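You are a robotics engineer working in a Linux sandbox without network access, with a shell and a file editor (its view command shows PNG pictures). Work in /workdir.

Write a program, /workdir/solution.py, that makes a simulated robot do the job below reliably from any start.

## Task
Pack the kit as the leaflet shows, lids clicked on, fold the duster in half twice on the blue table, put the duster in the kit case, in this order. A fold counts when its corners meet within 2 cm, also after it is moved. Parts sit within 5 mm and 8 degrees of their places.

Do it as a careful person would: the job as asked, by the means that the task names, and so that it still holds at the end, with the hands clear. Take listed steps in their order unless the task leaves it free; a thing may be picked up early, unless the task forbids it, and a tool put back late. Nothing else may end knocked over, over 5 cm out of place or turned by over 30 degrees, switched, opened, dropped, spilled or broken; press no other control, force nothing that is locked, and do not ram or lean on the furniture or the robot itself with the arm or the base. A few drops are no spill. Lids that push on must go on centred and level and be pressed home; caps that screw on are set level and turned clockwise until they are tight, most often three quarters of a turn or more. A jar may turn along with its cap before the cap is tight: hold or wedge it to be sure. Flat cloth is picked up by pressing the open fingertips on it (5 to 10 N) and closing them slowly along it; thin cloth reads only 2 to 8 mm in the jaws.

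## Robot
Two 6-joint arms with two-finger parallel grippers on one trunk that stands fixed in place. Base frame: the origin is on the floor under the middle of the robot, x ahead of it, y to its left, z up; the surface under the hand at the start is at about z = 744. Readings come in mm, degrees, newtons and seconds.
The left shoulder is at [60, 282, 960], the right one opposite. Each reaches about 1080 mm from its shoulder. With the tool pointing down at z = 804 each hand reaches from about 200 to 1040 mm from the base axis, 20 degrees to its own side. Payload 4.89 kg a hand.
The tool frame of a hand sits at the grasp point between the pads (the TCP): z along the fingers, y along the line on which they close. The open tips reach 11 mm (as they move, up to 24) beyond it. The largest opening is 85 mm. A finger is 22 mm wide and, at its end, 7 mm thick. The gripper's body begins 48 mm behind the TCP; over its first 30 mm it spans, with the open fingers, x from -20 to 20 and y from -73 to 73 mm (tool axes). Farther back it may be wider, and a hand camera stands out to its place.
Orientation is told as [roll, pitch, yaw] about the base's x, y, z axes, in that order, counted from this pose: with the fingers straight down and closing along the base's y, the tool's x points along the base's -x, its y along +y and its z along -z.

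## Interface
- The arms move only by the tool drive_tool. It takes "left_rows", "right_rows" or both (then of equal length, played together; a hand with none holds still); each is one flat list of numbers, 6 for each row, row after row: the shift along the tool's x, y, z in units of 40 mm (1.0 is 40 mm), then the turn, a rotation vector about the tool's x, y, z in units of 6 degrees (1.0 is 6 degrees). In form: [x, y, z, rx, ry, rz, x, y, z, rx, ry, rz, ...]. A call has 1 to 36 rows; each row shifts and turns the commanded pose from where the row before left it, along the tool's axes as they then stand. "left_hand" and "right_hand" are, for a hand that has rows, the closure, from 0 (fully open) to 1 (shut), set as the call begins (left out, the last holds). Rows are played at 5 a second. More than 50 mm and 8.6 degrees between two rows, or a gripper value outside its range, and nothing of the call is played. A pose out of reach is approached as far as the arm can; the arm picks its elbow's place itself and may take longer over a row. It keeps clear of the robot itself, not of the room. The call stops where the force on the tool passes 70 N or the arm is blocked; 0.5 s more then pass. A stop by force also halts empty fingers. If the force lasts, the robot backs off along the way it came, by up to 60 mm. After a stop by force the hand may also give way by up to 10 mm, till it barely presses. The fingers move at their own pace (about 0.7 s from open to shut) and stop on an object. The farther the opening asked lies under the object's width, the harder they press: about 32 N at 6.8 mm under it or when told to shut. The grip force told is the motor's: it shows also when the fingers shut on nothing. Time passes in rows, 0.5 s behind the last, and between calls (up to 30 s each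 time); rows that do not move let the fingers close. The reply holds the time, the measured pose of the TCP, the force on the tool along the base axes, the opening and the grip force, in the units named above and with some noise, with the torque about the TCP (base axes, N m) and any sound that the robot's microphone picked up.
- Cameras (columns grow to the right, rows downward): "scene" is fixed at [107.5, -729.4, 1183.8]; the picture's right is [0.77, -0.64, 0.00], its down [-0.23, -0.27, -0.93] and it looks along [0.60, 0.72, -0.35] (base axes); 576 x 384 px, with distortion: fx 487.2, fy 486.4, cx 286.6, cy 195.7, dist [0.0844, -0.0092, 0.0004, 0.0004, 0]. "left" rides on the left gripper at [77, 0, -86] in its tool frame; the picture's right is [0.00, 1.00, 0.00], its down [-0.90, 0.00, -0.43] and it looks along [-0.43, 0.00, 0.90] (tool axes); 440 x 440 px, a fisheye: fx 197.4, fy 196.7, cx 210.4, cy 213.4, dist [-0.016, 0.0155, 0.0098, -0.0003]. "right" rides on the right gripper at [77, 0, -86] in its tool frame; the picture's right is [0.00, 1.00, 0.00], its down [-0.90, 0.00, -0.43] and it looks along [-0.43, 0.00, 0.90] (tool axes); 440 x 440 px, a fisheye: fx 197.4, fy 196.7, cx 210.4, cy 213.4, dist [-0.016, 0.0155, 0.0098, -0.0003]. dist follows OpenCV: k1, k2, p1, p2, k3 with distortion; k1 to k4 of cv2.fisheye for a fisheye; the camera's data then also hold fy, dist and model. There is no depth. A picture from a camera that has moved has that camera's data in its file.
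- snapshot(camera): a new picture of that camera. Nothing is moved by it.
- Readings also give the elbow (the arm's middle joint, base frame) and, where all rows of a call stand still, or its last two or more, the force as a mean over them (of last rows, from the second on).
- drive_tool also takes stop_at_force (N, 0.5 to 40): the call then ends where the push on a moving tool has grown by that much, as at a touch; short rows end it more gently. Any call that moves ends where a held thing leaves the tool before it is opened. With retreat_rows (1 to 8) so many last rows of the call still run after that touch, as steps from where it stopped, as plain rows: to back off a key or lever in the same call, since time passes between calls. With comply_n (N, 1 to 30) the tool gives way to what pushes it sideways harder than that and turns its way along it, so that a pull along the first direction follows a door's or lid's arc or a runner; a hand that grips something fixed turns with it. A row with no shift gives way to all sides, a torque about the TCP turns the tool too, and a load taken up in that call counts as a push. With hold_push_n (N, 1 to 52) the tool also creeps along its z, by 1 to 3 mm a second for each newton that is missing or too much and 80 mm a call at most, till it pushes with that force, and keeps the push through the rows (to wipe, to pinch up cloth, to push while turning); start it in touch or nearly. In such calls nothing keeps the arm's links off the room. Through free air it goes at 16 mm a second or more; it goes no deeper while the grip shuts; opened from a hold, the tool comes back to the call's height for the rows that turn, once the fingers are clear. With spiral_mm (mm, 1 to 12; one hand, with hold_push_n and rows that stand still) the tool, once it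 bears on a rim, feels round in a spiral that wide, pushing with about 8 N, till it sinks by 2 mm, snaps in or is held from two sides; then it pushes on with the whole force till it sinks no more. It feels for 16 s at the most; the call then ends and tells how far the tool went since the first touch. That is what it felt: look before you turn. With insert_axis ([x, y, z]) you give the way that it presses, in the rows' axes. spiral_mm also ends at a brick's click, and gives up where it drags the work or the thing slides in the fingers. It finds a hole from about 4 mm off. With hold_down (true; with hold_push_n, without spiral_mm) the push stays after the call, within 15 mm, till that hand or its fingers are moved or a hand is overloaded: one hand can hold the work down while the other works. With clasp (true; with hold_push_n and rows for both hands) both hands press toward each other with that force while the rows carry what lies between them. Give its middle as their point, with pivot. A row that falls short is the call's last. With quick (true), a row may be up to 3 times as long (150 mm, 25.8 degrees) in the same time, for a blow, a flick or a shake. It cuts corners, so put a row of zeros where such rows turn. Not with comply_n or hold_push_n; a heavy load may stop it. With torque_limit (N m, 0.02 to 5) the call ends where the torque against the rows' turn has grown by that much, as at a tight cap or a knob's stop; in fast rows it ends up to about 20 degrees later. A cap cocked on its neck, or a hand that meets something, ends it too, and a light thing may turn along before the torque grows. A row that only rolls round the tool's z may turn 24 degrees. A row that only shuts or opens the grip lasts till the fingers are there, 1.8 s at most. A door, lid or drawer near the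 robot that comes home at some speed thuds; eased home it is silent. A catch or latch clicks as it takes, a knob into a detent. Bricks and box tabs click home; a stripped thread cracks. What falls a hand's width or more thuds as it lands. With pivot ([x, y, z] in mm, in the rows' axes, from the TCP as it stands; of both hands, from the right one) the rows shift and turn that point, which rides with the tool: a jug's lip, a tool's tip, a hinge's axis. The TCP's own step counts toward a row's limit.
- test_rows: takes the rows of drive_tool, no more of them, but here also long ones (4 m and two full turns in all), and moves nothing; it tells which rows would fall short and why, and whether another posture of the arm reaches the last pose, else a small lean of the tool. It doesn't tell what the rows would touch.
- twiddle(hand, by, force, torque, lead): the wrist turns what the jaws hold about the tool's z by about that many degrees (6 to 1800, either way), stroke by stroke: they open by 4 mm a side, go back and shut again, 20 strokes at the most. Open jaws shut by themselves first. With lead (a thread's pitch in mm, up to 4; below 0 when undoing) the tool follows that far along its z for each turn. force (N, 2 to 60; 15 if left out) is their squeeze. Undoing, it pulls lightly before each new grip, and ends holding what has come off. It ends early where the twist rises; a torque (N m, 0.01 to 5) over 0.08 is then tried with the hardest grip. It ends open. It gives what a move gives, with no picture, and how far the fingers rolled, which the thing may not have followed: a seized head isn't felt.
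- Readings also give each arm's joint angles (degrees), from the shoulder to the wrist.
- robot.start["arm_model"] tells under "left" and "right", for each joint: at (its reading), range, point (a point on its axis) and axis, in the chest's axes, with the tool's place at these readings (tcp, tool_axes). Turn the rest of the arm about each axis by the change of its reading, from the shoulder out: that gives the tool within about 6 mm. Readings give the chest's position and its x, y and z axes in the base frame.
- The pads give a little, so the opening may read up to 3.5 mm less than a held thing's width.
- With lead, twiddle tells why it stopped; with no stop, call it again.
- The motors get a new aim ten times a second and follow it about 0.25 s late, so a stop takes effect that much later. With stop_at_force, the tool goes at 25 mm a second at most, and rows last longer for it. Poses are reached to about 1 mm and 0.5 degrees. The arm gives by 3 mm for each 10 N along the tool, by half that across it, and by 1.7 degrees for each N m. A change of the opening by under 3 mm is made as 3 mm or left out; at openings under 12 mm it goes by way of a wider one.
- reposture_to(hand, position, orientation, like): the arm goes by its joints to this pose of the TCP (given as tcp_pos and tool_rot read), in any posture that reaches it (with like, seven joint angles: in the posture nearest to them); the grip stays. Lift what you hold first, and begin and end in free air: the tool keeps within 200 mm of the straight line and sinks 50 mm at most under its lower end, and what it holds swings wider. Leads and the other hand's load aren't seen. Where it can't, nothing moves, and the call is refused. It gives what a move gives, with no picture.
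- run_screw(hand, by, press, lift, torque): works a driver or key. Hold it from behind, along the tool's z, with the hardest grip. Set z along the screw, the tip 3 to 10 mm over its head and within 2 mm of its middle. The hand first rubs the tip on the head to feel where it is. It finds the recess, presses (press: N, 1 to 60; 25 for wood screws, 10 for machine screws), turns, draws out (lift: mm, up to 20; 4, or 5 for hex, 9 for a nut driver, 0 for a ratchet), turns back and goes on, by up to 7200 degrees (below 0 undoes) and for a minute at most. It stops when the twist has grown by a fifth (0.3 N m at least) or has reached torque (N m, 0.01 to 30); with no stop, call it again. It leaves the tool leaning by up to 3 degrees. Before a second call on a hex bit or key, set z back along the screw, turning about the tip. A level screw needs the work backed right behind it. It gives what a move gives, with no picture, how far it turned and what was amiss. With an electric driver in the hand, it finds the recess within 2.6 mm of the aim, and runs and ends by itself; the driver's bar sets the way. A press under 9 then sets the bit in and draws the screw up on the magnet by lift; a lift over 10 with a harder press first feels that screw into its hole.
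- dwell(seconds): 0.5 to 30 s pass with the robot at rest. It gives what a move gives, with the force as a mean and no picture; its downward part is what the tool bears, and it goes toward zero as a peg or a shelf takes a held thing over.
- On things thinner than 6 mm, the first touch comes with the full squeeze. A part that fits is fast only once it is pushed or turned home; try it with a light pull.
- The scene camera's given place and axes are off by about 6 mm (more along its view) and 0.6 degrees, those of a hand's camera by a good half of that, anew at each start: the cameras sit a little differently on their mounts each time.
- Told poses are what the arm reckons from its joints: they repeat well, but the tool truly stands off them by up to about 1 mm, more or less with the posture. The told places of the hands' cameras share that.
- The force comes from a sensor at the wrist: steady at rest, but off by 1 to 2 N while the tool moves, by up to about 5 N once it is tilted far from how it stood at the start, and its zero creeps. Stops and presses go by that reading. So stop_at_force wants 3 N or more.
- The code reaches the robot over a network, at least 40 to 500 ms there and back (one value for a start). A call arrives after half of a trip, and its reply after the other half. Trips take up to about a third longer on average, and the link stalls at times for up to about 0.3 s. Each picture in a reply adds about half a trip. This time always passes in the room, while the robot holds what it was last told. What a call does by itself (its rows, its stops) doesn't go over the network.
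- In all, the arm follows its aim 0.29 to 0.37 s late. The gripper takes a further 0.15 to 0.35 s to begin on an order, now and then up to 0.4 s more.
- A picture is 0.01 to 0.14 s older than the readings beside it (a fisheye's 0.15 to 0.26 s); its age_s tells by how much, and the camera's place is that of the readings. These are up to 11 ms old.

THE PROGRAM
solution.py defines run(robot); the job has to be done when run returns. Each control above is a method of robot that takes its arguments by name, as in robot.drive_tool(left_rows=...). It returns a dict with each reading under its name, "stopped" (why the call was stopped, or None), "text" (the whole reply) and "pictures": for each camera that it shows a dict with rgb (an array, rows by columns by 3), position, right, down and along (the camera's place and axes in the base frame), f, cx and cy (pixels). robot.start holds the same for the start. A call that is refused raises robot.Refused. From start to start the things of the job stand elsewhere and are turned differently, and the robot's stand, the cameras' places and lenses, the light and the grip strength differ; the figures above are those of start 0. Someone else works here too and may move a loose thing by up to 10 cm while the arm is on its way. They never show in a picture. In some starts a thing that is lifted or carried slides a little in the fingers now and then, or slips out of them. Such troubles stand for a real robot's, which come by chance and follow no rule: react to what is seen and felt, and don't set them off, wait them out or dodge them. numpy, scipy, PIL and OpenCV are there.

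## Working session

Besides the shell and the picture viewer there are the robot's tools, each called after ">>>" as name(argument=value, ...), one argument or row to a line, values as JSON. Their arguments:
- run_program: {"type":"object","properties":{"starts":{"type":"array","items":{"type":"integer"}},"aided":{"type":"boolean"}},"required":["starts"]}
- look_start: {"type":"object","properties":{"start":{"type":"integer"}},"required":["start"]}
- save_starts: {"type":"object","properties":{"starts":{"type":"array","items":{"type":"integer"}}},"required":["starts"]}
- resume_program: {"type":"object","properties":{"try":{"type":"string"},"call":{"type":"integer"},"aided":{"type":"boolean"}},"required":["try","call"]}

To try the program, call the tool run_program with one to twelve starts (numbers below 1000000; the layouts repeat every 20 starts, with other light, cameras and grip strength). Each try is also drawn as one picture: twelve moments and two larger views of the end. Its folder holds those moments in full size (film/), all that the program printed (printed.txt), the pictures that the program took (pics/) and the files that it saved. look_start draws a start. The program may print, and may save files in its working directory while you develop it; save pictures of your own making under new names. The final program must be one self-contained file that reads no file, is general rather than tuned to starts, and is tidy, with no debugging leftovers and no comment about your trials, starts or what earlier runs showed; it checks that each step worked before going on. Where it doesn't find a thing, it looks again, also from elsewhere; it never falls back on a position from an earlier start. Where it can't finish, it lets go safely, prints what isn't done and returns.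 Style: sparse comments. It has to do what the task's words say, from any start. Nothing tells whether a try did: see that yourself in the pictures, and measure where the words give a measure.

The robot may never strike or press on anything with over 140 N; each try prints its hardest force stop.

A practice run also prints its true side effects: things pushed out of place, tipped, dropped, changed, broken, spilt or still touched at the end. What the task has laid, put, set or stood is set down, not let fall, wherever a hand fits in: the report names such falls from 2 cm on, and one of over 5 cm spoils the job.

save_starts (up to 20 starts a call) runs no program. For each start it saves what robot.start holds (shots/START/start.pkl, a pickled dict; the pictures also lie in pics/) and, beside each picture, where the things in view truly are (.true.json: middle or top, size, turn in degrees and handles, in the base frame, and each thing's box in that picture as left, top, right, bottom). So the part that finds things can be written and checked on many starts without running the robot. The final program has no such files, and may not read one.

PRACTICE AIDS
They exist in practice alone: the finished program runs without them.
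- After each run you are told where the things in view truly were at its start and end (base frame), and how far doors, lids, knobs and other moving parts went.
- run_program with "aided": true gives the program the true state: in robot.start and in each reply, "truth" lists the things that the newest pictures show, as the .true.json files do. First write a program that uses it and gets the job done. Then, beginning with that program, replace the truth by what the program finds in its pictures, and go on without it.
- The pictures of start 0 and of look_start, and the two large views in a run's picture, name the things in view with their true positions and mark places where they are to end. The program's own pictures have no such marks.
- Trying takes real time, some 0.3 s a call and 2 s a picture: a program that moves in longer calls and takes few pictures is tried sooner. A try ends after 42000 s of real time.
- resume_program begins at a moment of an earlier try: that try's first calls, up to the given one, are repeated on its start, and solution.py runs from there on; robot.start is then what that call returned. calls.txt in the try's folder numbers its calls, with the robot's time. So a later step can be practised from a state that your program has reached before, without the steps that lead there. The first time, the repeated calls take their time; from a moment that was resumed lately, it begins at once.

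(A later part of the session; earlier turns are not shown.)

```bash
cd /workdir && sed -n 274,292p dev/src/6_cloth.py; echo ......; sed -n 520,620p dev/src/6_cloth.py; cat dev/src/9_run.py; cat dev/src/8_dbg.py
```

```text
    def release(self, hands, width=30):
        rig = self.rig
        rig.stay(hands, 3, grip=width)
        rig.move({hand: rig.pose(hand) - vec(rig.tool(hand)[1][:, 2] * 28, 0, 0, 0) for hand in hands}, step=10)
        rig.rise(hands, self.room.z + 150)

    def draw_out(self, sheet):
        """Hangs the duster from its likeliest corner and lays it out before the robot."""
        room, options = self.room, []
        corners = squareness(sheet.outline) + ramp(corner_angles(sheet.outline, 20), 170, 90) / 3
        for i in np.flatnonzero(corners == ndimage.maximum_filter1d(corners, 15, mode="wrap")):
            tip = sheet.outline[i]
            inward = unit(np.take(sheet.outline, range(i - 15, i + 16), 0, mode="wrap").mean(0) - tip)
            for hand, askew in itertools.product(HANDS, (0, 30, -30)):
                yaw = wrap(bearing(inward) + 90 + askew, heading(hand, tip), 180)
                floor = np.interp(room.gap_to_case(tip + 35 * inward), (0, 30), (DECK * room.size, 0))
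                pose = level_reach(hand, vec(tip + 35 * inward, room.z + floor, yaw, 0, 0))
                if pose is not None and room.table_coordinates(pose)[0] > 25:
                    options.append((corners[i] + (tip - sheet.middle)[1] / 500 - abs(askew) / 200 - norm(pose[4:]) / 150
......
        self.carry([{hand: pose} for pose in way[:5]], step=12)
        dbg_hang(self, "laid", hang)  #D
        for pose, width in zip(way[5:], (14, 28, 40, 40)):
            rig.move({hand: pose}, step=6, grip=width)
        rig.rise([hand], room.z + 170)
        self.middle, self.held_line = room.in_case(TRAY), way[4:5, :2]

    def pat(self, corners):
        """Strokes down the corners that the fingers have bent up."""
        room, rig, hand = self.room, self.rig, self.room.packer
        corner = corners[cdist(corners, self.held_line).argmin()]
        out = unit(corner - corners.mean(0))
        yaw = wrap(bearing(out) + 90, heading(hand, corner), 180)
        way = [vec(corner - inset * out, room.z + TRAY_FLOOR + height, yaw, 0, 0)
               for inset, height in ((45, 150), (45, 34), (22, 14), (20, -4))]
        rig.move({hand: way[0]}, grip=0)
        rig.move({hand: way[1]}, step=25, rest=1)
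        rig.move({hand: way[2:]}, step=3, stop_at_force=4)
        rig.rise([hand], room.z + 170, step=25)

    def open_corner(self, corners):
        return corners[(corners @ (SIDE[self.room.packer] * left_of(self.room.inward) - self.room.inward)).argmax()]

    def shape(self, sheet, folds):
        """The duster's corners if it has the shape that so many folds give, else None."""
        corners, shares = four_sides(sheet.outline)
        lengths = side_lengths(corners)
        dbg("SHAPE", folds, lengths, shares, cdist(corners, sheet.outline).min(1), np.sort(cv2.minAreaRect(sheet.outline.astype(np.float32))[1]), self.length)  #D
        if folds == 0:
            diagonals = norm(corners[:2] - corners[2:])
            fits = lengths.min() > 235 and np.ptp(lengths) < 12 and np.ptp(diagonals) < 18 and shares.min() > 0.7
        else:
            wanted = self.length * vec(1, 1, 3 - folds, 3 - folds) / 2
            fits = abs(np.sort(lengths) - wanted).max() < 22 and shares.min() > 0.4
        return corners if fits else None

    def put_down(self):
        """Lowers whatever the hands hold onto the table and lets go."""
        hands = [hand for hand in HANDS if self.holds(hand)]
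        if len(hands) == 1:
            self.rig.rise([OTHER[hands[0]]], self.room.z + 200)
            self.rig.move({OTHER[hands[0]]: self.aside(OTHER[hands[0]], self.place(200))})
        if hands:
            self.rig.rise(hands, self.room.z + 330, step=30)
            poses = {hand: self.rig.pose(hand) for hand in hands}
            self.go([self.moved(poses, self.place(200), height) for height in (400, 35)], step=30)
            self.middle, self.areas = self.place(200), []
        self.rig.stay(HANDS, 3, grip=50)
        self.rig.rise(HANDS, self.room.z + 150)

    def flatten(self, sheet, leeway):
        """Gives the duster's corners if it lies flat; else takes one step toward that."""
        corners = self.shape(sheet, 0)
        if corners is not None:
            raised, missing = self.parallax(sheet, corners), cdist(corners, sheet.outline).min(1)
            dbg_flat(self, corners, raised, missing)  #D
            if raised.max() > 6.5 and not self.smoothed:
                self.smoothed = True
                return self.smooth(corners, raised > 6.5)
            if max(raised.max(), missing.max()) < 9 + leeway:
                return corners
        stuck = not self.areas or len(self.areas) > 2 and max(self.areas[-2:] + [sheet.area]) < 52000
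        self.areas, self.smoothed = [0] if stuck else self.areas + [sheet.area], False
        return self.draw_out(sheet) if stuck else self.spread(sheet)

    def finish(self):
        """Looks before each step, and begins anew where the duster is not as the last step should have left it."""
        room, folds = self.room, 0
        for step in range(STEPS):
            try:
                sheet = self.look(180 if folds else 240)
                corners = self.shape(sheet, folds) if folds else None
                if corners is None:
                    folds, corners = 0, self.flatten(sheet, step / 6)
                    if corners is not None:
                        self.fold_once(corners)
                        folds, self.areas = 1, []
                elif folds == 1:
                    self.fold_twice(corners)
                    folds = 2
                    room.check_case()
                elif room.gap_to_case(sheet.outline).max() < 8:
                    if self.held_line is None:
                        return
                    self.pat(corners)
                    self.held_line = None
                elif room.table_coordinates(self.open_corner(corners))[0] > 7 - OVERHANG:
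                    self.slide(corners, room.table_coordinates(self.open_corner(corners))[0] + OVERHANG)
                else:
                    self.stow(corners)
            except Trouble as trouble:
                dbg("TROUBLE", "duster", trouble)  #D
                self.put_down()
        raise Trouble("the duster is not folded and in the case")
def run(robot):
    robot = Spy(robot)  #D
    try:
        room = Room(Rig(robot))
        room.survey(0)
        packer = Packer(room)
        for part in PARTS.values():
            packer.pack(part)
        Folder(room).finish()
    except Trouble as trouble:
        print("Not done:", trouble)
    finally:  #D
        dbg_save()  #D
import pickle, time
np.set_printoptions(precision=2, suppress=True, linewidth=260)
NAMES = {'black jar': 'black cream jar', 'brown jar': 'brown cream jar', 'black lid': 'black jar lid', 'brown lid': 'brown jar lid', 'brush': 'suede brush', 'bottle': 'cleaner bottle', 'cap': 'bottle cap'}
TRUTH, SHOTS = {}, []
RNG = np.random.default_rng()
INJECT = {}
def dbg(*a):
    with open("log.txt", "a") as f: print(*[round(float(x), 2) if isinstance(x, (float, np.floating)) else x for x in a], file=f)
class Spy:
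    def __init__(s, robot):
        s.robot, s.start, s.Refused, s.last = robot, robot.start, robot.Refused, robot.start; s.note(robot.start)
        if all(h in (robot.start.get('pictures') or {}) for h in HANDS):
            for h in HANDS: s.shot(h, robot.start)
        else: s.start = s.last = robot.dwell(seconds=0.5)
    def note(s, r):
        for t in r.get('truth') or []: TRUTH[t['name'] + ('_top' if 'top' in t else '')] = t
    def shot(s, h, r):
        SHOTS.append(dict(hand=h, pic=r['pictures'][h], now={k: v for k, v in s.last.items() if k not in ('pictures', 'text', 'truth')}, T=dict(TRUTH), tag=''))
    def snapshot(s, camera):
        r = s.robot.snapshot(camera=camera); s.note(r); s.shot(camera, r); dbg('  #%d' % (len(SHOTS) - 1), camera); return r
    def __getattr__(s, name):
        def call(**k):
            import sys
            if INJECT and sys._getframe(3).f_code.co_name == 'carry' and sys._getframe(4).f_code.co_name == 'put':
                part = sys._getframe(3).f_locals['part']; rows = k['right_rows']; n = len(rows) // 6
                if n < 36 and n > 3 and INJECT.pop(part.name, 0):
                    cut = 6 * max(1, n - 4 - int(RNG.integers(0, 12))); w = s.last['right_gripper_width']
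                    s.robot.drive_tool(right_rows=rows[:cut]); s.robot.drive_tool(right_rows=rows[cut:cut + 18], right_hand=1 - (w + 6) / 85)
                    r = s.last = s.robot.drive_tool(right_rows=[0, 0, -.5, 0, 0, 0] * 3, right_hand=1 - (w - 9) / 85); r['stopped'] = 'injected'; return r
            r = s.last = getattr(s.robot, name)(**k); s.note(r)
            hs = [h for h in HANDS if h + '_rows' in k] or HANDS
            extra = [l[:110] for l in r['text'].split('\n') if not l.startswith(('left_', 'right_', 'chest', 'time', 'truth')) and 'joints allow' not in l]
            dbg('    %.1f' % r['time'], *['%s=%.2f' % (a[:9], b) for a, b in k.items() if 'rows' not in a], *['%s %s %s F%s w%.1f' % (h[0], r[h + '_tcp_pos'], r[h + '_tool_rot'], r[h + '_force'], r[h + '_gripper_width']) for h in hs], *extra)
            return r
        return call
def tag(name, **k): SHOTS and SHOTS[-1].update(tag=name, **k)
def dbg_save():
    pickle.dump(SHOTS, open('shots.pkl', 'wb'))
def state(room): return dict(z=room.z, size=room.size, case=room.case, errors={h: c.error.copy() for h, c in room.rig.cameras.items()}, tints={h: c.tint for h, c in room.rig.cameras.items()}, packed=list(room.packed), front=room.front, inward=room.inward, depth=room.depth, length=room.length)
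def dbg_parts(room, views):
    tag('survey', room=state(room))
    if not TRUTH: return
    c, t = TRUTH['kit case'], TRUTH['blue table_top']; n = toward(wrap(t['yaw'], 0, 90))
    dbg('SURVEY dz', room.z - t['top'][2], 'case', room.case[:2] - c['centre'][:2], wrap(room.case[2] - c['yaw']), 'ds', 100 * room.size - c['size'][0] / 2.48, 'front', room.table_coordinates(vec(t['top'][:2]) - n * t['size'][1] / 2), bearing(room.inward) - bearing(n), room.depth, room.length,
        'parts', [int(norm(room.spots[n].xy - TRUTH[m]['centre'][:2])) if n in room.spots else None for n, m in NAMES.items() if n not in room.packed])
def dbg_lost(room, part, options):
    tag('lost', part=part.name, room=state(room))
    if not TRUTH: return
    t = TRUTH[NAMES[part.name]]
    dbg('LOST', part.name, 'true tilt', t['tilt'], 'foot', t['foot_top_z'][0] - room.z, 'casegap', room.gap_to_case(vec(t['centre'])), [(int(norm(s.xy - t['centre'][:2])), s.tilt, int(s.floor), round(float(c), 2)) for s, c in sorted(options, key=lambda o: -o[1])[:4]])
def dbg_pick(room, hand, part, place, score, share, within):
    tag('pick' if within > 10 else 'near', part=part.name, room=state(room))
    if TRUTH: dbg('PICK' if within > 10 else 'NEAR', hand, part.name, (place[:2] - TRUTH[NAMES[part.name]]['centre'][:2]) @ room.rig.tool(hand)[1][:2, :2], score, share)
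def dbg_put(room, hand, part, goal, foot):
    tag('put', part=part.name, room=state(room))
    if not TRUTH: return
    p, R = room.rig.tool(hand); t = TRUTH[NAMES[part.name]]
    dbg('HELD', part.name, (t['centre'] - p) @ R - UP * (foot - part.shape.height * room.size / 2), t.get('tilt'))
def dbg_done(room, part):
    tag('done', part=part.name, room=state(room))
    if not TRUTH: return
    t = TRUTH[NAMES[part.name]]
    dbg('DONE', part.name, t['centre'] - vec(room.in_case(part.along, ROW), room.z + (part.seat + part.shape.height / 2) * room.size), t.get('tilt'))
TOPS = []
def true_corners(room):
    if 'duster' not in TRUTH: return None
    C = np.array(TRUTH['duster']['own_corners']); return np.c_[room.table_coordinates(C), C[:, 2] - room.z]
def spreads(C): D = cdist(C, C); return ' '.join('%d%d:%d' % (i, j, D[i, j]) for i in range(4) for j in range(i))
def dbg_sheet(f, view, sheet, whole):
    room = f.room; tag('sheet', room=state(room), middle=f.middle, held_line=f.held_line, lane=f.lane)
    c = sheet.middle if sheet else f.middle; G = grid(c - 230, c + 230, 1)[::-1, ::-1]
    im = np.clip(pixels(view.rgb, view.project(at_height(G, room.z + 2))) * 1.2, 0, 255).astype(np.uint8).copy()
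    px = lambda q: (int(round(c[1] + 230 - q[1])), int(round(c[0] + 230 - q[0])))
    for q in (sheet.outline[::3] if sheet else []): cv2.circle(im, px(q), 0, (0, 0, 0), -1)
    if TRUTH:
        for i, q in enumerate(TRUTH['duster']['own_corners']): cv2.circle(im, px(q), 4, (255, 0, 0), 1); cv2.putText(im, str(i), (px(q)[0] + 6, px(q)[1]), 0, .6, (255, 0, 0), 2)
        C = true_corners(room); dbg('SHEET', len(TOPS), whole, int(sheet.area) if sheet else 0, C.round().astype(int).tolist(), spreads(C), TRUTH['duster']['lies_open'])
    TOPS.append((im, px)); cv2.imwrite('top%02d.png' % (len(TOPS) - 1), im[..., ::-1])
def dbg_flat(f, corners, raised, missing):
    if not TRUTH: return dbg('FLAT', raised, missing)
    C = np.array(TRUTH['duster']['own_corners']); C = C[cdist(corners, C[:, :2]).argmin(1)]
    dbg('FLAT', raised.round(), missing.round(), 'z', (C[:, 2] - f.room.z).round(), 'off', norm(C[:, :2] - corners).round())
def dbg_plan(name, poses):
    im, px = TOPS[-1]; dbg('PLAN', name, *poses.values(), gap_between_arms(poses) if len(poses) > 1 else '')
    for h, p in poses.items(): e = left_of(toward(p[3])) * 18; cv2.line(im, px(p[:2] - e), px(p[:2] + e), (0, 0, 255) if h == 'left' else (255, 0, 255), 3)
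    cv2.putText(im, name, (5, 450), 0, .9, (255, 255, 255), 2); cv2.imwrite('top%02d.png' % (len(TOPS) - 1), im[..., ::-1])
def dbg_hang(f, name, value):
    if not TRUTH: return dbg('HANG', name, value)
    f.rig.robot.snapshot(camera='right'); tag('hang'); C = true_corners(f.room)
    dbg('HANG', name, value, 'tip', f.rig.pose('right')[2] - f.room.z, C.round().astype(int).tolist(), spreads(C))
def resume_room(robot, run):
    import os
    k = int(os.getcwd().split('start')[-1]); SH = pickle.load(open('/workdir/runs/%03d_start%d/shots.pkl' % (run, k), 'rb'))
    st = [s['room'] for s in SH if 'room' in s][-1]; rig = Rig(robot); room = Room.__new__(Room); room.rig, room.packer = rig, 'right'
    for h in HANDS: rig.cameras[h].error, rig.cameras[h].tint = st['errors'][h].copy(), st['tints'][h]
    room.__dict__.update(st); vs = []; T = dict(TRUTH); TRUTH.clear()
    for s in SH[2:8]: rig.now = s['now']; vs.append(rig.view(s['hand'], s['pic']))
    room.find_parts(vs); rig.now = robot.start; TRUTH.update(T); return room
```

```bash
cd /workdir && cat dev/src/1_base.py dev/src/3_motion.py
```

```text
"""Packs the cleaning kit, folds the duster twice and lays it in the case. Units: mm, degrees, N."""
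import itertools
from collections import namedtuple

import cv2
import numpy as np
from scipy import ndimage
from scipy.optimize import linear_sum_assignment
from scipy.spatial.distance import cdist
from scipy.spatial.transform import Rotation

HANDS = ("left", "right")
SIDE = {"left": 1, "right": -1}
OTHER = {"left": "right", "right": "left"}
UP = np.array([0.0, 0.0, 1.0])
TIP = 24.6  # shut fingertips beyond the TCP
FULL_STRETCH = 811


class Trouble(Exception):
    """A step did not work."""


class Slip(Trouble):
    """What a hand held has left it."""


def vec(*parts):
    return np.concatenate([np.ravel(p) for p in parts]).astype(float)


def norm(v):
    return np.linalg.norm(v, axis=-1)


def unit(v):
    return v / (norm(v)[..., None] + 1e-12)


def toward(angle):
    a = np.radians(angle)
    return np.stack([np.cos(a), np.sin(a)], -1)


def bearing(v):
    return np.degrees(np.arctan2(v[..., 1], v[..., 0]))


def left_of(v):
    return np.stack([-v[..., 1], v[..., 0]], -1)


def wrap(angle, around=0.0, period=360.0):
    return (angle - around + period / 2) % period - period / 2 + around


def at_height(xy, z):
    return np.concatenate([xy, np.broadcast_to(z, np.shape(xy)[:-1])[..., None]], -1)


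def ramp(v, zero, one):
    return np.clip((v - zero) / (one - zero), 0, 1)


def spin(*rotvec):
    return Rotation.from_rotvec(vec(*rotvec), degrees=True).as_matrix()


def grid(low, high, step):
    axes = [np.arange(a, b + step / 2, step, dtype=float) for a, b in zip(low, high)]
    return np.stack(np.meshgrid(*axes, indexing="ij"), -1)


def largest(mask):
    labels, count = ndimage.label(mask)
    return labels == 1 + np.bincount(labels.ravel())[1:].argmax() if count else mask


class Shape:
    """A convex solid: a point or rectangle (half sizes), widened by a profile of (radius, height)."""

    def __init__(self, profile, half=(0, 0), kind="part"):
        around = toward(np.arange(3.75, 360, 7.5))
        self.points = np.vstack([at_height(np.sign(around) * half + around * r, z) for r, z in profile])
        self.half, self.height = self.points.max(0)[:2], self.points[:, 2].max()
        self.round, self.kind = not any(half), kind

    def cloud(self, size, yaw=0, tilt=0):
        """Its points when it rests with its middle over the origin, tipped about its y by tilt."""
        points = (self.points - UP * self.height / 2) @ (spin(0, 0, yaw) @ spin(0, tilt, 0)).T * size
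        return points - UP * points[:, 2].min()


# The kit at unit size; its true size is measured on the case.
DECK, WELL_FLOOR, TRAY_FLOOR, ROW = 22.3, 9.8, 4.0, 91.8
TRAY, TRAY_HALF = vec(0, -43), vec(120, 90)
CASE = Shape([(7, 0), (8.6, DECK)], (116, 128.5), "case")
JAR = Shape([(20.5, 0), (21.7, 1.5), (22.1, 28), (20.5, 36.7)])
LID = Shape([(23.5, 0), (23.5, 9.5), (22.5, 11)])
BRUSH = Shape([(1, 0), (3, 16), (3, 28.5), (1.5, 30.5)], (10.9, 32.2))
BOTTLE = Shape([(15, 0), (16.5, 1.5), (16.5, 58), (8, 75), (3.6, 86.5)])
CAP = Shape([(11.5, 0), (11.4, 20.8)])
JAR_WELL = Shape([(23.1, 0)], kind="hole")
BOTTLE_WELL = Shape([(17.55, 0)], kind="hole")
SLOT = Shape([(2, 0)], (12.8, 34.2), "hole")

# along: place in the row; seat: height of its foot when packed; hold: fingertips above its foot
Part = namedtuple("Part", "name shape colour along seat hold well on")
PARTS = {p.name: p for p in (
    Part("black jar", JAR, "black", 30.4, WELL_FLOOR, 17, JAR_WELL, None),
    Part("brown jar", JAR, "brown", -36.2, WELL_FLOOR, 17, JAR_WELL, None),
    Part("black lid", LID, "black", 30.4, 39.5, 2.2, None, "black jar"),
    Part("brown lid", LID, "brown", -36.2, 39.5, 2.2, None, "brown jar"),
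    Part("brush", BRUSH, "wood", 94.0, WELL_FLOOR, 18, SLOT, None),
    Part("bottle", BOTTLE, "bottle", -96.3, WELL_FLOOR, 30, BOTTLE_WELL, None),
    Part("cap", CAP, "white", -96.3, 80.0, 5, None, "bottle"))}
# A pose is x, y, z of the shut fingertips, the yaw, and the fingers' lean toward x and y.
def frame(pose):
    axes = spin(pose[5], -pose[4], 0) @ spin(0, 0, pose[3]) @ np.diag([-1.0, 1.0, -1.0])
    return pose[:3] - axes[:, 2] * TIP, axes


def pose_of(tip, axes, near_yaw):
    lean = unit(axes[:2, 2]) * np.degrees(np.arccos(min(1, -axes[2, 2])))
    return vec(tip, wrap(bearing(-spin(-lean[1], lean[0], 0) @ axes[:, 0]), near_yaw), lean)


def tip_gain(width):
    """How far the fingertips advance while they close from this width."""
    return TIP - 11 - 57 * (np.sqrt(1 - (width / 114 - 0.1045) ** 2) - 0.768)


def shoulder(hand):
    return vec(60, 420 * SIDE[hand], 960)


def heading(hand, xy):
    """The direction of the arm's plane with the wrist over this point."""
    way = xy[:2] - shoulder(hand)[:2]
    return bearing(way) + SIDE[hand] * np.degrees(np.arcsin(min(1, 134 / norm(way))))


def distance(hand, xy):
    return norm(xy[..., :2] - shoulder(hand)[:2])


def wrist_joints(hand, tcp, axes):
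    """The wrist's two joints and the forearm's end."""
    wrist = tcp - axes[:, 2] * 242
    across = vec(left_of(toward(heading(hand, wrist))), 0)
    inner = wrist - 100 * unit(np.cross(axes[:, 2], across))
    return wrist, inner, inner + SIDE[hand] * 134 * across


def stretch_of(hand, pose):
    """The distance that upper arm and forearm have to span."""
    return norm(wrist_joints(hand, *frame(pose))[2] - shoulder(hand))


def arm_balls(hand, pose):
    """Hand, camera and forearm as balls: x, y, z and radius."""
    tcp, axes = frame(pose)
    joints = wrist_joints(hand, tcp, axes)
    span = joints[2] - shoulder(hand)
    elbow = joints[2] - span / 2 + UP * np.sqrt(max(408 ** 2 - span @ span / 4, 0))
    hand_balls = np.array([(0, 12, 8, 14), (0, -12, 8, 14), (0, 28, -38, 22), (0, -28, -38, 22), (0, 35, -78, 32),
                           (0, -35, -78, 32), (80, 0, -92, 28), (0, 0, -130, 42), (0, 0, -185, 45)])
    return np.vstack([np.c_[tcp + hand_balls[:, :3] @ axes.T, hand_balls[:, 3]], at_height(np.array(joints), 60),
                      at_height(np.linspace(joints[2], elbow, 7), 50)])


def elbow_room(hand, pose):
    """The room to spare from the trunk, the arm's own base and the other shoulder; below 0 there is too little."""
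    centres, radii = np.hsplit(arm_balls(hand, pose), [3])
    gaps = [norm(np.maximum(abs(centres - (60, 0, 700)) - (100, 520, 97), 0)) - 15,
            norm(centres - (150, -315 * SIDE[hand], 960)) - 70, distance(hand, centres[:11]) - 112]
    return min(stretch_of(hand, pose) - 195, *[(gap - radii[:len(gap), 0]).min() for gap in gaps])


def gap_between_arms(poses):
    a, b = (arm_balls(hand, within_reach(hand, pose)) for hand, pose in poses.items())
    return (cdist(a[:, :3], b[:, :3]) - a[:, 3:] - b[:, 3]).min()


def within_reach(hand, pose):
    """The pose, leaning outward as far as the arm needs it to."""
    pose = vec(pose)
    for _ in range(6):
        missing = stretch_of(hand, pose) - FULL_STRETCH
        if missing < 0.1:
            break
        pose[4:] += toward(heading(hand, pose)) * min(missing / 5, 8)
    return pose


def hand_boxes(width):
    """The gripper and its camera as boxes in the tool's frame."""
    half, end = width / 2, TIP - tip_gain(width)
    return [(vec(-11, half - 1, -15), vec(11, half + 9, end)), (vec(-11, -half - 9, -15), vec(11, 1 - half, end)),
            (vec(-14, half - 2, -30), vec(14, half + 24, end - 12)),
            (vec(-14, -half - 24, -30), vec(14, 2 - half, end - 12)), (vec(-45, -80, -100), vec(25, 80, -24))]


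class Rig:
    """The two hands and their cameras."""

    def __init__(self, robot):
        self.robot, self.now = robot, robot.start
        self.cameras = {hand: Camera() for hand in HANDS}
        self.opened = True

    def tool(self, hand):
        turn = Rotation.from_euler("xyz", self.now[hand + "_tool_rot"], degrees=True).as_matrix()
        return vec(self.now[hand + "_tcp_pos"]), turn @ np.diag([-1.0, 1.0, -1.0])

    def pose(self, hand):
        tcp, axes = self.tool(hand)
        return pose_of(tcp + axes[:, 2] * TIP, axes, heading(hand, tcp - axes[:, 2] * 242))

    def width(self, hand):
        return self.now[hand + "_gripper_width"]

    def force(self, hand):
        return vec(self.now.get(hand + "_mean force", self.now[hand + "_force"]))

    def view(self, hand, picture=None, held=()):
        picture = picture or self.robot.snapshot(camera=hand)["pictures"][hand]
        return View(picture, self.cameras[hand], self.tool(hand), hand_boxes(self.width(hand)) + list(held))

    def play(self, rows, grip=None, **options):
        """Plays the rows; tells whether a touch that was asked for ended them."""
        if grip is not None:
            self.opened = all(grip > max(self.width(hand) - 2, 0) for hand in rows)
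            options.update({hand + "_hand": float(np.clip(1 - grip / 85, 0, 1)) for hand in rows})
        for first in range(0, len(next(iter(rows.values()))), 36):
            part = {hand + "_rows": np.ravel(r[first:first + 36]).tolist() for hand, r in rows.items()}
            self.now = self.robot.drive_tool(**part, **options)
            if self.now["stopped"]:
                if "as was asked" not in self.now["text"] and "spiral_mm" not in options:
                    raise (Slip if "left the tool" in self.now["stopped"] else Trouble)(self.now["stopped"])
                return True
        return False

    def stay(self, hands, count, **options):
        self.play({hand: np.zeros((count, 6)) for hand in hands}, **options)

    def move(self, ways, step=45, turn=8, rest=0, **options):
        """Moves each hand through its poses, the hands in step with each other."""
        ways = {hand: np.vstack([self.pose(hand), way]) for hand, way in ways.items()}
        legs = np.diff(np.array(list(ways.values())), axis=1)
        counts = np.ceil(np.maximum(norm(legs[..., :3]) / step, norm(legs[..., 3:]) / turn).max(0) + 1e-6)
        for slower in (1, 1.3, 2, 4):
            times = vec(0, *[i + np.arange(1, n + 1) / n for i, n in enumerate(np.ceil(counts * slower))])
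            rows = {}
            for hand, way in ways.items():
                poses = np.array([np.interp(times, range(len(way)), column) for column in way.T]).T
                frames = [frame(poses[0])] + [frame(within_reach(hand, p)) for p in poses[1:]]
                frames += frames[-1:] * rest
                rows[hand] = np.array([vec((q - p) @ a / 40, Rotation.from_matrix(a.T @ b).as_rotvec(degrees=True) / 6)
                                       for (p, a), (q, b) in zip(frames, frames[1:])])
            if all(norm(r[:, :3]).max() < 1.24 and norm(r[:, 3:]).max() < 1.42 for r in rows.values()):
                break
        try:
            touched = self.play(rows, **options)
        except Slip:
            if not self.opened:
                raise
            return self.move({hand: way[-1] for hand, way in ways.items()}, step, turn, rest, **options)
        if not touched and any(norm(self.pose(hand)[:3] - way[-1, :3]) > 30 for hand, way in ways.items()):
            raise Trouble("a hand did not get where it was sent")
        return touched

    def travel(self, ways, **options):
        """Moves the empty hands together or, if the arms are in each other's way, in turn."""
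        for hands in (HANDS, ["right"], ["left"]):
            try:
                self.move({hand: ways[hand] for hand in hands}, **options)
                if hands == HANDS:
                    return
            except Trouble:
                continue
        self.move(ways, **options)

    def shift(self, hands, by, **options):
        return self.move({hand: self.pose(hand) + vec(by, 0, 0, 0) for hand in hands}, **options)

    def rise(self, hands, z, **options):
        """Straight up to at least this height."""
        poses = {hand: self.pose(hand) for hand in hands}
        self.move({hand: vec(p[:2], max(p[2], z), p[3:]) for hand, p in poses.items()}, **options)
```

```bash
cd /workdir && cat dev/src/4_room.py dev/src/5_pack.py
```

```text
class Room:
    """Where the table, the case and the loose parts are."""

    def __init__(self, rig):
        self.rig, self.z, self.size = rig, 744.0, 1.0
        self.spots, self.packed = {}, []
        views = [rig.view(hand, rig.robot.start["pictures"][hand]) for hand in HANDS]
        for v in views:
            v.camera.learn_tint([v])
        self.find_table(views)

    def on_table(self, depth, sideways):
        return self.front + depth * self.inward + sideways * left_of(self.inward)

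    def table_coordinates(self, xy):
        return (xy[..., :2] - self.front) @ np.stack([self.inward, left_of(self.inward)], 1)

    def in_case(self, *local):
        return self.case[:2] + spin(0, 0, self.case[2])[:2, :2] @ vec(*local) * self.size

    def case_coordinates(self, xy):
        return (xy[..., :2] - self.case[:2]) @ spin(0, 0, self.case[2])[:2, :2]

    def gap_to_case(self, xy):
        return norm(np.maximum(abs(self.case_coordinates(xy)) - CASE.half * self.size, 0))

    def obstacles(self, but=None):
        """Points of all that stands on the table, with their heights over it."""
        points = [at_height(self.cells[self.yellow][::3], 50.0), at_height(self.cells[self.gap_to_back < 0][::23], 80.0),
                  at_height(self.cells[self.gap_to_case(self.cells) == 0][::5], DECK * self.size)]
        for part in PARTS.values():
            spot = self.spots.get(part.name)
            if part.name in self.packed:
                spot = Spot(self.in_case(part.along, ROW), self.case[2], 0, part.seat * self.size)
            if spot and part is not but:
                points.append(part.shape.cloud(self.size, spot.yaw, spot.tilt)[::4] + vec(spot.xy, spot.floor))
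        return np.vstack(points)

    def find_table(self, views):
        points = grid((100, -1100), (1500, 1100), 4)
        blue = mean_seen(mosaic(views, "table", at_height(points, self.z))) > 0.5
        top = largest(ndimage.binary_opening(blue, iterations=3))
        if top.sum() < 5000:
            raise Trouble("the blue table is not in view")
        centre, sides, angle = cv2.minAreaRect(points[top].astype(np.float32))
        self.inward = toward(wrap(angle, 0, 90))
        self.depth, self.length = sorted(sides)
        self.front = centre - self.inward * self.depth / 2

    def fit_front_edge(self, views):
        sideways = np.linspace(-0.45, 0.45, 80)[:, None] * self.length
        along = np.tile(vec(left_of(self.inward), 0), (80, 1))

        def model(x):
            points = at_height(self.on_table(x[0] - np.radians(x[1]) * sideways, sideways), self.z)
            return [Outline(v, points, along, "case") for v in views]

        x, share = fit(model, (0, 0), (20, 2), (8, 5, 3, 2))
        if share > 0.4:
            self.front, self.inward = self.on_table(x[0], 0), toward(bearing(self.inward) + x[1])

    def park(self, hand):
        home = vec(430, 640 * SIDE[hand], self.z + 310, 0, 0, 0)
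        if norm(self.rig.pose(hand) - home) > 10:
            here = self.rig.pose(hand)
            self.rig.move({hand: [vec(here[:2], max(here[2], self.z + 200), here[3:]), home]})

    def overview(self, attempt=0):
        """Pictures of the whole table, from other places at each attempt."""
        views = []
        for depth, sideways in ((190, 500), (360, 330), (190, 160)):
            depth, sideways = depth - 40 * (attempt % 3), sideways + 60 * (attempt % 2)
            self.rig.travel({hand: vec(self.on_table(depth, sideways * SIDE[hand]), self.z + 270, 0, 0, 0)
                             for hand in HANDS}, grip=85, rest=1)
            views += [self.rig.view(hand) for hand in HANDS]
        return views

    def wells(self, view, case, size, z):
        """The rims of the wells that are still empty."""
        return [trace(view, p.well, vec(case[:2], z) + spin(0, 0, case[2]) @ vec(p.along, ROW, DECK) * size, case[2], size)
                for p in PARTS.values() if p.well and p.name not in self.packed]

    def calibrate(self, views, reaches):
        """Fits the case, the table's height and the cameras' mounts to the wells and the finger pads."""
        cameras = list(self.rig.cameras.values())

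        def model(x):
            cameras[0].error, cameras[1].error = x[5:11], x[11:]
            return [o for v in views for o in self.wells(v, x[:3], x[3] / 100, x[4]) + [pad_outline(v)]]

        x, share = fit(model, vec(self.case, self.size * 100, self.z, *[c.error for c in cameras]),
                       (8, 8, 3, 3, 8) + 2 * (2, 2, 2, 0.4, 0.4, 0.4), reaches)
        self.case, self.size, self.z = x[:3], x[3] / 100, x[4]
        dbg("calibrate", x, share)  #D
        return share

    def survey(self, attempt):
        """Finds the case and, with it, how the cameras sit."""
        views = self.overview(attempt)
        for camera in self.rig.cameras.values():
            own = [v for v in views if v.camera is camera]
            camera.error = np.zeros(6)
            camera.learn_tint(own)
            find_pads(own)
        found = search_case(views, self.on_table(self.depth / 2, 0), self.z + DECK, np.arange(0.9, 1.28, 0.04))
        self.size = found[3]
        self.case = max((vec(found[:2], found[2] + turn) for turn in (0, 90, 180, 270)), key=lambda case: fit(
            lambda x: [o for v in views for o in self.wells(v, x[:3], x[3] / 100, x[4])],
            vec(case, self.size * 100, self.z), (8, 8, 3, 3, 8), (6, 4, 2.5))[1])
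        hand = self.packer = min(HANDS, key=lambda h: distance(h, self.case))
        self.calibrate(views, (6, 4, 2.5, 1.5))
        self.park(OTHER[hand])
        row, close = self.in_case(0, ROW - 20), []
        for turn in (-75, 0, 75):
            self.rig.move({hand: vec(row, self.z + 140, bearing(self.inward) + turn, 0, 0)}, rest=1)
            close.append(self.rig.view(hand))
        if self.calibrate(views + close, (5, 3, 2, 1.5, 1.5)) < 0.6 or not self.track_case(close):
            raise Trouble("the wells of the case were not found")
        self.find_table(views)
        self.fit_front_edge(views)
        self.find_parts(views)

    def track_case(self, views, reaches=(6, 4, 2.5, 1.5)):
        def model(x):
            return [o for v in views for o in self.wells(v, x, self.size, self.z)
                    + [trace(v, CASE, vec(x[:2], self.z), x[2], self.size)]]

        case, share = fit(model, self.case, (4, 4, 2), reaches)
        dbg("track", case - self.case, share)  #D
        if share > 0.45:
            self.case = case
        return share > 0.45

    def look_again(self, attempt, lost=None):
        views = self.overview(attempt)
        found = search_case(views, self.case[:2], self.z + DECK * self.size, [self.size])
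        self.case = vec(found[:2], wrap(found[2], self.case[2], 90))
        self.track_case(views)
        places, found = self.find_parts(views)
        if lost:
            self.find_lost(views, lost, places, found)

    def check_case(self):
        """Makes sure that the case still stands where it stood."""
        hand, yaw = self.packer, heading(self.packer, self.case)
        self.rig.move({hand: vec(self.case[:2] + 85 * toward(yaw), self.z + 220, yaw, 0, 0)}, grip=85, rest=1)
        if not self.track_case([self.rig.view(hand)]):
            self.look_again(0)

    def find_lost(self, views, part, places, found):
        """Looks for a part that may have fallen over, or into the case."""
        local = grid(-CASE.half, CASE.half, 4).reshape(-1, 2)
        inside = self.case[:2] + local @ spin(0, 0, self.case[2])[:2, :2].T * self.size
        taken = np.array([(0, 9999)] + [(PARTS[name].along, ROW) for name in self.packed])
        deck = (local[:, 1] > TRAY[1] + TRAY_HALF[1]) & (cdist(local, taken).min(1) > 28)
        tray = (abs(local - TRAY) < TRAY_HALF - 8).all(1)
        options = [match for tilt in ([0] if part.shape is LID else [0, 90])
                   for where, floor in ((places, 0.0), (inside[tray], TRAY_FLOOR), (inside[deck], DECK - 2))
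                   for match in matches(views, part, where, self.z, self.size, tilt, floor * self.size)]
        options = [(spot, score) for spot, score in options if score > 0.36 and not any(
            name != part.name and norm(other.xy - spot.xy) < 30 and rival > score for name, (other, rival) in found.items())]
        dbg_lost(self, part, options)  #D
        if not options:
            raise Trouble(f"the {part.name} was not found")
        self.spots[part.name] = max(options, key=lambda o: o[1] - min(o[0].floor / 20, 0.4))[0]

    def find_parts(self, views):
        """Maps the bare table and the duster, and finds the loose parts."""
        cells = grid((0, -self.length / 2), (self.depth, self.length / 2), 3)
        self.cells = self.on_table(cells[..., :1], cells[..., 1:])
        points = at_height(self.cells, self.z)
        blue = mosaic(views, "table", points)
        self.bare = np.nan_to_num(blue).max(0) > 0.6
        self.yellow = largest((mean_seen(mosaic(views, "yellow", points)) > 0.4) & ~self.bare)
        outside = self.gap_to_case(self.cells) > 6
        thick = ndimage.distance_transform_edt(~self.bare & ~self.yellow & outside) > 14
        self.gap_to_back = 3 * (ndimage.distance_transform_edt(~thick) - 14)
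        inside = (cells[..., 0] > 8) & (abs(cells[..., 1]) < self.length / 2 - 30) & (self.gap_to_back > 12)
        loose = [p for p in PARTS.values() if p.name not in self.packed]
        places = self.cells[(mean_seen(blue, unseen=1) < 0.4) & inside & outside]
        found = search_parts(views, loose, places, self.z, self.size)
        self.spots = {name: spot for name, (spot, _) in found.items()}
        dbg_parts(self, views)  #D
        return places, found
class Packer:
    """Puts the parts in their places in the case. Heights of feet are counted from the table."""

    def __init__(self, room):
        self.room, self.rig, self.size = room, room.rig, room.size
        self.holder, self.pitch = None, 0

    def girth(self, part):
        return 2 * part.shape.half[0] * self.size

    def holds(self, hand, part):
        return hand == self.holder and -7.5 < self.rig.width(hand) - self.girth(part) < 7

    def grasp_pose(self, part, xy, foot, yaw):
        z = self.room.z + foot + part.hold * self.size - tip_gain(self.girth(part))
        return vec(xy[:2], z, yaw, self.pitch * toward(yaw))

    def cramp(self, hand, xy, yaw):
        """The room that the arm lacks at this grasp, and the pitch of the fingers that makes it least."""
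        lacks = {pitch: max(-elbow_room(hand, vec(xy, self.room.z + 25, yaw, pitch * toward(yaw))), 0)
                 for pitch in (0, -12, 12, -20, 20, -28, 28)}
        return min(lacks.values()), min(lacks, key=lacks.get)

    def freest_yaw(self, hand, part, spot):
        """The yaw at which the open hand has most room around the part."""
        ahead, half = heading(hand, spot.xy), min(self.girth(part) + 20, 85) / 2
        yaws = ahead + np.arange(-150, 151, 10) if part.shape.round else wrap(spot.yaw + vec(90, 270), ahead)
        points = self.room.obstacles(part) - vec(spot.xy, spot.floor + part.hold * self.size)
        boxes = [((-11, -half - 9, 0), (11, half + 9, 99)), ((-20, -half - 30, 28), (20, half + 30, 199)),
                 ((-45, -73, 70), (45, 73, 199)), ((-105, -25, 88), (0, 25, 199))]

        def room_at(yaw):
            local = points @ spin(0, 0, yaw)
            gap = min(np.maximum(low - local, local - high).max(1).min() for low, high in boxes)
            return min(gap, 25) - abs(yaw - ahead) / 30 - 99 * (abs(yaw - ahead) > 160) - self.cramp(hand, spot.xy, yaw)[0]

        return max(yaws, key=room_at)

    def carry(self, hand, part, goal, clearance=20):
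        """Takes the held part to the goal by the lowest way."""
        room, start, points = self.room, self.rig.pose(hand), self.room.obstacles(part)
        radius, hold = norm(part.shape.points[:, :2]).max() * self.size, part.hold * self.size
        ground = self.grasp_pose(part, goal, 0, 0)[2]
        sag = np.clip(part.shape.height * self.size - hold - clearance, 2, 25)  # it may slide in the fingers
        t = np.linspace(0, 1, 3 + int(max(norm(goal[:2] - start[:2]) / 20, abs(goal[3] - start[3]) / 7)))[:, None]
        ways = []
        for bend in np.arange(-180, 181, 45):
            way = start + (goal - start) * t
            way[:, :2] += left_of(unit(goal[:2] - start[:2])) * bend * 4 * t * (1 - t)
            headroom = np.interp(cdist(way[:, :2], points[:, :2]), vec(radius + 22, radius + 34, 90, 112, 125),
                                 vec(-sag, hold + 30, hold + 70, hold + 88, 250))
            foot = np.maximum(points[:, 2] - headroom, 0).max(1) + clearance
            way[:, 2] = ground + foot
            astray = (np.maximum(90 - room.table_coordinates(way)[:, 0], 0) + np.maximum(distance(hand, way) - 890, 0)
                      + np.maximum(330 - distance(hand, way), 0))
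            ways.append((norm(np.diff(way[:, :2], axis=0)) @ (foot + astray)[1:], way))
        way = min(ways, key=lambda w: w[0])[1]
        way[-1, 2] = max(way[-1, 2], goal[2])
        self.rig.move({hand: way}, step=28, rest=1)
        if not self.holds(hand, part):
            raise Trouble(f"the {part.name} slipped from the fingers")

    def sight(self, hand, part, spot, within):
        """Checks in a new picture that the part is still there, and tells exactly where."""
        view, z = self.rig.view(hand), self.room.z
        places = spot.xy + grid((-within, -within), (within, within), 2).reshape(-1, 2)
        options = []
        for tilt in (0,) if part.shape is LID else (0, 90):
            match, score = best_match([view], part, places, z, self.size, tilt, spot.floor)
            place, share = fit_solid(view, part.shape, vec(match.xy, z + spot.floor), match.yaw, self.size, tilt)
            options.append((match, place, score, share))
            if share > 0.6:
                break
        spot, place, score, share = max(options, key=lambda o: o[2] + o[3] - o[0].tilt / 450)
        dbg_pick(self.room, hand, part, place, score, share, within)  #D
        if score < 0.4:
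            raise Trouble(f"the {part.name} is not where it was")
        return spot._replace(xy=place[:2], yaw=place[2]) if share > 0.4 else spot

    def pick(self, hand, part):
        rig, room = self.rig, self.room
        room.park(OTHER[hand])
        spot, here = room.spots[part.name], rig.pose(hand)
        yaw = self.freest_yaw(hand, part, spot)
        self.pitch = self.cramp(hand, spot.xy, yaw)[1]
        over = vec(spot.xy + 60 * toward(yaw), room.z + 125 * self.size, yaw, self.pitch * toward(yaw))
        rig.move({hand: [vec(here[:2], max(here[2], over[2]), here[3:]), over]}, grip=self.girth(part) + 20, rest=1)
        spot = room.spots[part.name] = self.sight(hand, part, spot, 20)
        if spot.tilt:
            self.stand_up(hand, part, spot)
            raise Trouble(f"the {part.name} had fallen over")
        grasp = self.grasp_pose(part, spot.xy, spot.floor, yaw if part.shape.round else wrap(spot.yaw + 90, yaw, 180))
        top = room.z + spot.floor + part.shape.height * self.size
        rig.move({hand: [vec(grasp[:2], over[2], grasp[3:]), vec(grasp[:2], top + 10, grasp[3:])]}, step=35, rest=1)
        if norm(self.sight(hand, part, spot, 14).xy - spot.xy) > 10 + spot.floor:
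            raise Trouble(f"the {part.name} has been moved")
        self.seize(hand, part, grasp)

    def seize(self, hand, part, grasp, short=3):
        if self.rig.move({hand: grasp}, step=5, stop_at_force=6) and self.rig.pose(hand)[2] > grasp[2] + short:
            raise Trouble(f"the fingers met something at the {part.name}")
        self.rig.stay([hand], 1, grip=self.girth(part) - 10)
        self.holder = hand
        if not self.holds(hand, part):
            raise Trouble(f"the fingers missed the {part.name}")

    def lower(self, hand, goal):
        """Goes down till the touch; tells how far above the goal it came."""
        self.rig.move({hand: goal - vec(0, 0, 8, 0, 0, 0)}, step=3, stop_at_force=4)
        return self.rig.pose(hand)[2] - goal[2]

    def let_go(self, hand, part):
        self.rig.stay([hand], 1, grip=self.girth(part) + 9)
        self.holder = None
        self.rig.shift([hand], UP * ((part.shape.height - part.hold) * self.size + 18), step=20)

    def free_place(self, hand, part, near, clearance=85):
        """Bare table that both this hand and the packing hand reach."""
        room = self.room
        cells = room.cells[::4, ::4].reshape(-1, 2)
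        free = np.minimum(ndimage.distance_transform_edt(np.pad(room.bare, 1))[1:-1:4, 1:-1:4].ravel() * 3,
                          cdist(cells, self.room.obstacles(part)[:, :2]).min(1))
        far = np.maximum(np.maximum(distance(hand, cells), distance(room.packer, cells)), 1230 - cells[:, 0])
        return cells[(np.minimum(free, clearance) - np.maximum(far, 850) - norm(cells - near) / 50).argmax()]

    def set_down(self, hand, part, clearance=20):
        xy = self.free_place(hand, part, self.rig.pose(hand)[:2])
        yaw = (heading(hand, xy) + heading(self.room.packer, xy)) / 2
        self.carry(hand, part, self.grasp_pose(part, xy, 0, yaw), clearance)
        self.lower(hand, self.grasp_pose(part, xy, 0, yaw))
        self.let_go(hand, part)
        self.room.spots[part.name] = Spot(xy, yaw + 90, 0, 0.0)

    def stand_up(self, hand, part, spot):
        """Takes a lying part with the fingers leaning toward its foot, and sets it down turned upright."""
        rig, room = self.rig, self.room
        ahead, height = heading(hand, spot.xy), part.shape.height * self.size
        yaw, hold = np.clip(wrap(spot.yaw + 180, ahead), ahead - 168, ahead + 168), max(0.4 * height, 13)
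        grasp = vec(spot.xy + toward(yaw) * (height / 2 - hold), room.z + spot.floor + 7, yaw, 30 * toward(yaw))
        rig.move({hand: [grasp + vec(0, 0, 120, 0, 0, 0), grasp + vec(0, 0, 60, 0, 0, 0)]}, rest=1)
        self.seize(hand, part, grasp, short=12)
        xy = self.free_place(hand, part, room.on_table(150, 0), 140)
        yaw = heading(hand, xy) + 90 * SIDE[hand]
        goal = vec(xy, room.z + hold, yaw, -60 * toward(yaw))
        rig.move({hand: [grasp + vec(0, 0, 110, 0, 0, 0), goal + vec(0, 0, 90, 0, 0, 0), goal + vec(0, 0, 30, 0, 0, 0)]},
                 step=25)
        self.lower(hand, goal - vec(0, 0, 10, 0, 0, 0))
        rig.stay([hand], 1, grip=self.girth(part) + 20)
        self.holder = None
        rig.shift([hand], -70 * rig.tool(hand)[1][:, 2], step=15)
        rig.move({hand: [rig.pose(hand) + vec(0, 0, 120, 0, 0, 0), vec(xy, room.z + 200, yaw, 0, 0)]})

    def put(self, hand, part):
        rig, room = self.rig, self.room
        xy, seat = room.in_case(part.along, ROW), part.seat * self.size
        yaw = wrap(room.case[2] + (0 if part.shape.round else 90), heading(hand, xy), 180)
        self.carry(hand, part, self.grasp_pose(part, xy, seat + 34, yaw))
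        half, foot = part.shape.half[::-1] * self.size + 2, TIP - tip_gain(self.girth(part)) + part.hold * self.size
        view = rig.view(hand, held=[(vec(-half, foot - part.shape.height * self.size - 2), vec(half, foot + 2))])
        if not room.track_case([view]):
            raise Trouble("the case is not where it was")
        goal = self.grasp_pose(part, room.in_case(part.along, ROW), seat, wrap(room.case[2], yaw, 90))
        dbg_put(room, hand, part, goal, foot)  #D
        rig.move({hand: vec(goal[:2], min(rig.pose(hand)[2], goal[2] + 24 + part.shape.height / 3), goal[3:])}, step=15, rest=1)
        high = self.lower(hand, goal)
        dbg("high", part.name, high)  #D
        for radius in (3, 6):
            if 3.5 < high < 15 * self.size:
                rig.stay([hand], 3, hold_push_n=10, spiral_mm=radius)
                high, before = rig.pose(hand)[2] - goal[2], high
                dbg("spiral", part.name, rig.pose(hand)[:3] - goal[:3])  #D
                if high < before - 3:
                    break
        if not -6 < high < 10:
            raise Trouble(f"the {part.name} does not go in")
        self.let_go(hand, part)
        self.press(hand, part)

    def press(self, hand, part):
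        """Feels with shut fingertips that the part is down, and clicks a lid on."""
        rig, pose = self.rig, self.rig.pose(hand)
        top = vec(pose[:2], self.room.z + (part.seat + part.shape.height) * self.size, pose[3], 0, 0)
        rig.stay([hand], 1, grip=0)
        high = self.lower(hand, top)
        home = abs(high) < 3 and not part.on
        dbg("top", part.name, high)  #D
        if part.on and abs(high) < 4:
            for force in (35, 52):
                rig.stay([hand], 8, hold_push_n=force)
                home = "snap" in rig.now["text"] or "click" in rig.now["text"]
                dbg("pressed", part.name, force, rig.pose(hand)[:3] - top[:3], home)  #D
                if home:
                    break
            home = home or rig.pose(hand)[2] - top[2] < 0.8
        rig.shift([hand], UP * (15 + 0.46 * rig.force(hand)[2]), step=15)
        if not home:
            rig.stay([hand], 1, grip=self.girth(part) + 16)
            self.seize(hand, part, self.grasp_pose(part, top, part.seat * self.size + high, top[3]))
            raise Trouble(f"the {part.name} is not home")

    def recover(self, part):
        """Sets down what a hand still holds and takes the hands up."""
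        for hand in HANDS:
            if self.holds(hand, part):
                self.set_down(hand, part, 45)
        self.rig.rise(HANDS, self.room.z + 200)

    def pack(self, part):
        room, hand = self.room, self.room.packer
        for attempt in range(9):
            try:
                if attempt:
                    self.recover(part)
                    room.look_again(attempt, part)
                if part.name not in room.spots:
                    raise Trouble(f"the {part.name} was not found")
                own, other = (distance(h, room.spots[part.name].xy) for h in (hand, OTHER[hand]))
                self.pick(OTHER[hand] if own > max(890, other) or other < 300 else hand, part)
                if self.holder != hand or self.pitch:
                    self.set_down(self.holder, part)
                    self.pick(hand, part)
                self.put(hand, part)
                room.packed.append(part.name)
                return
            except Trouble as trouble:
                reason = trouble
                dbg("TROUBLE", part.name, trouble)  #D
                pass  #D
        self.recover(part)
        raise reason
```

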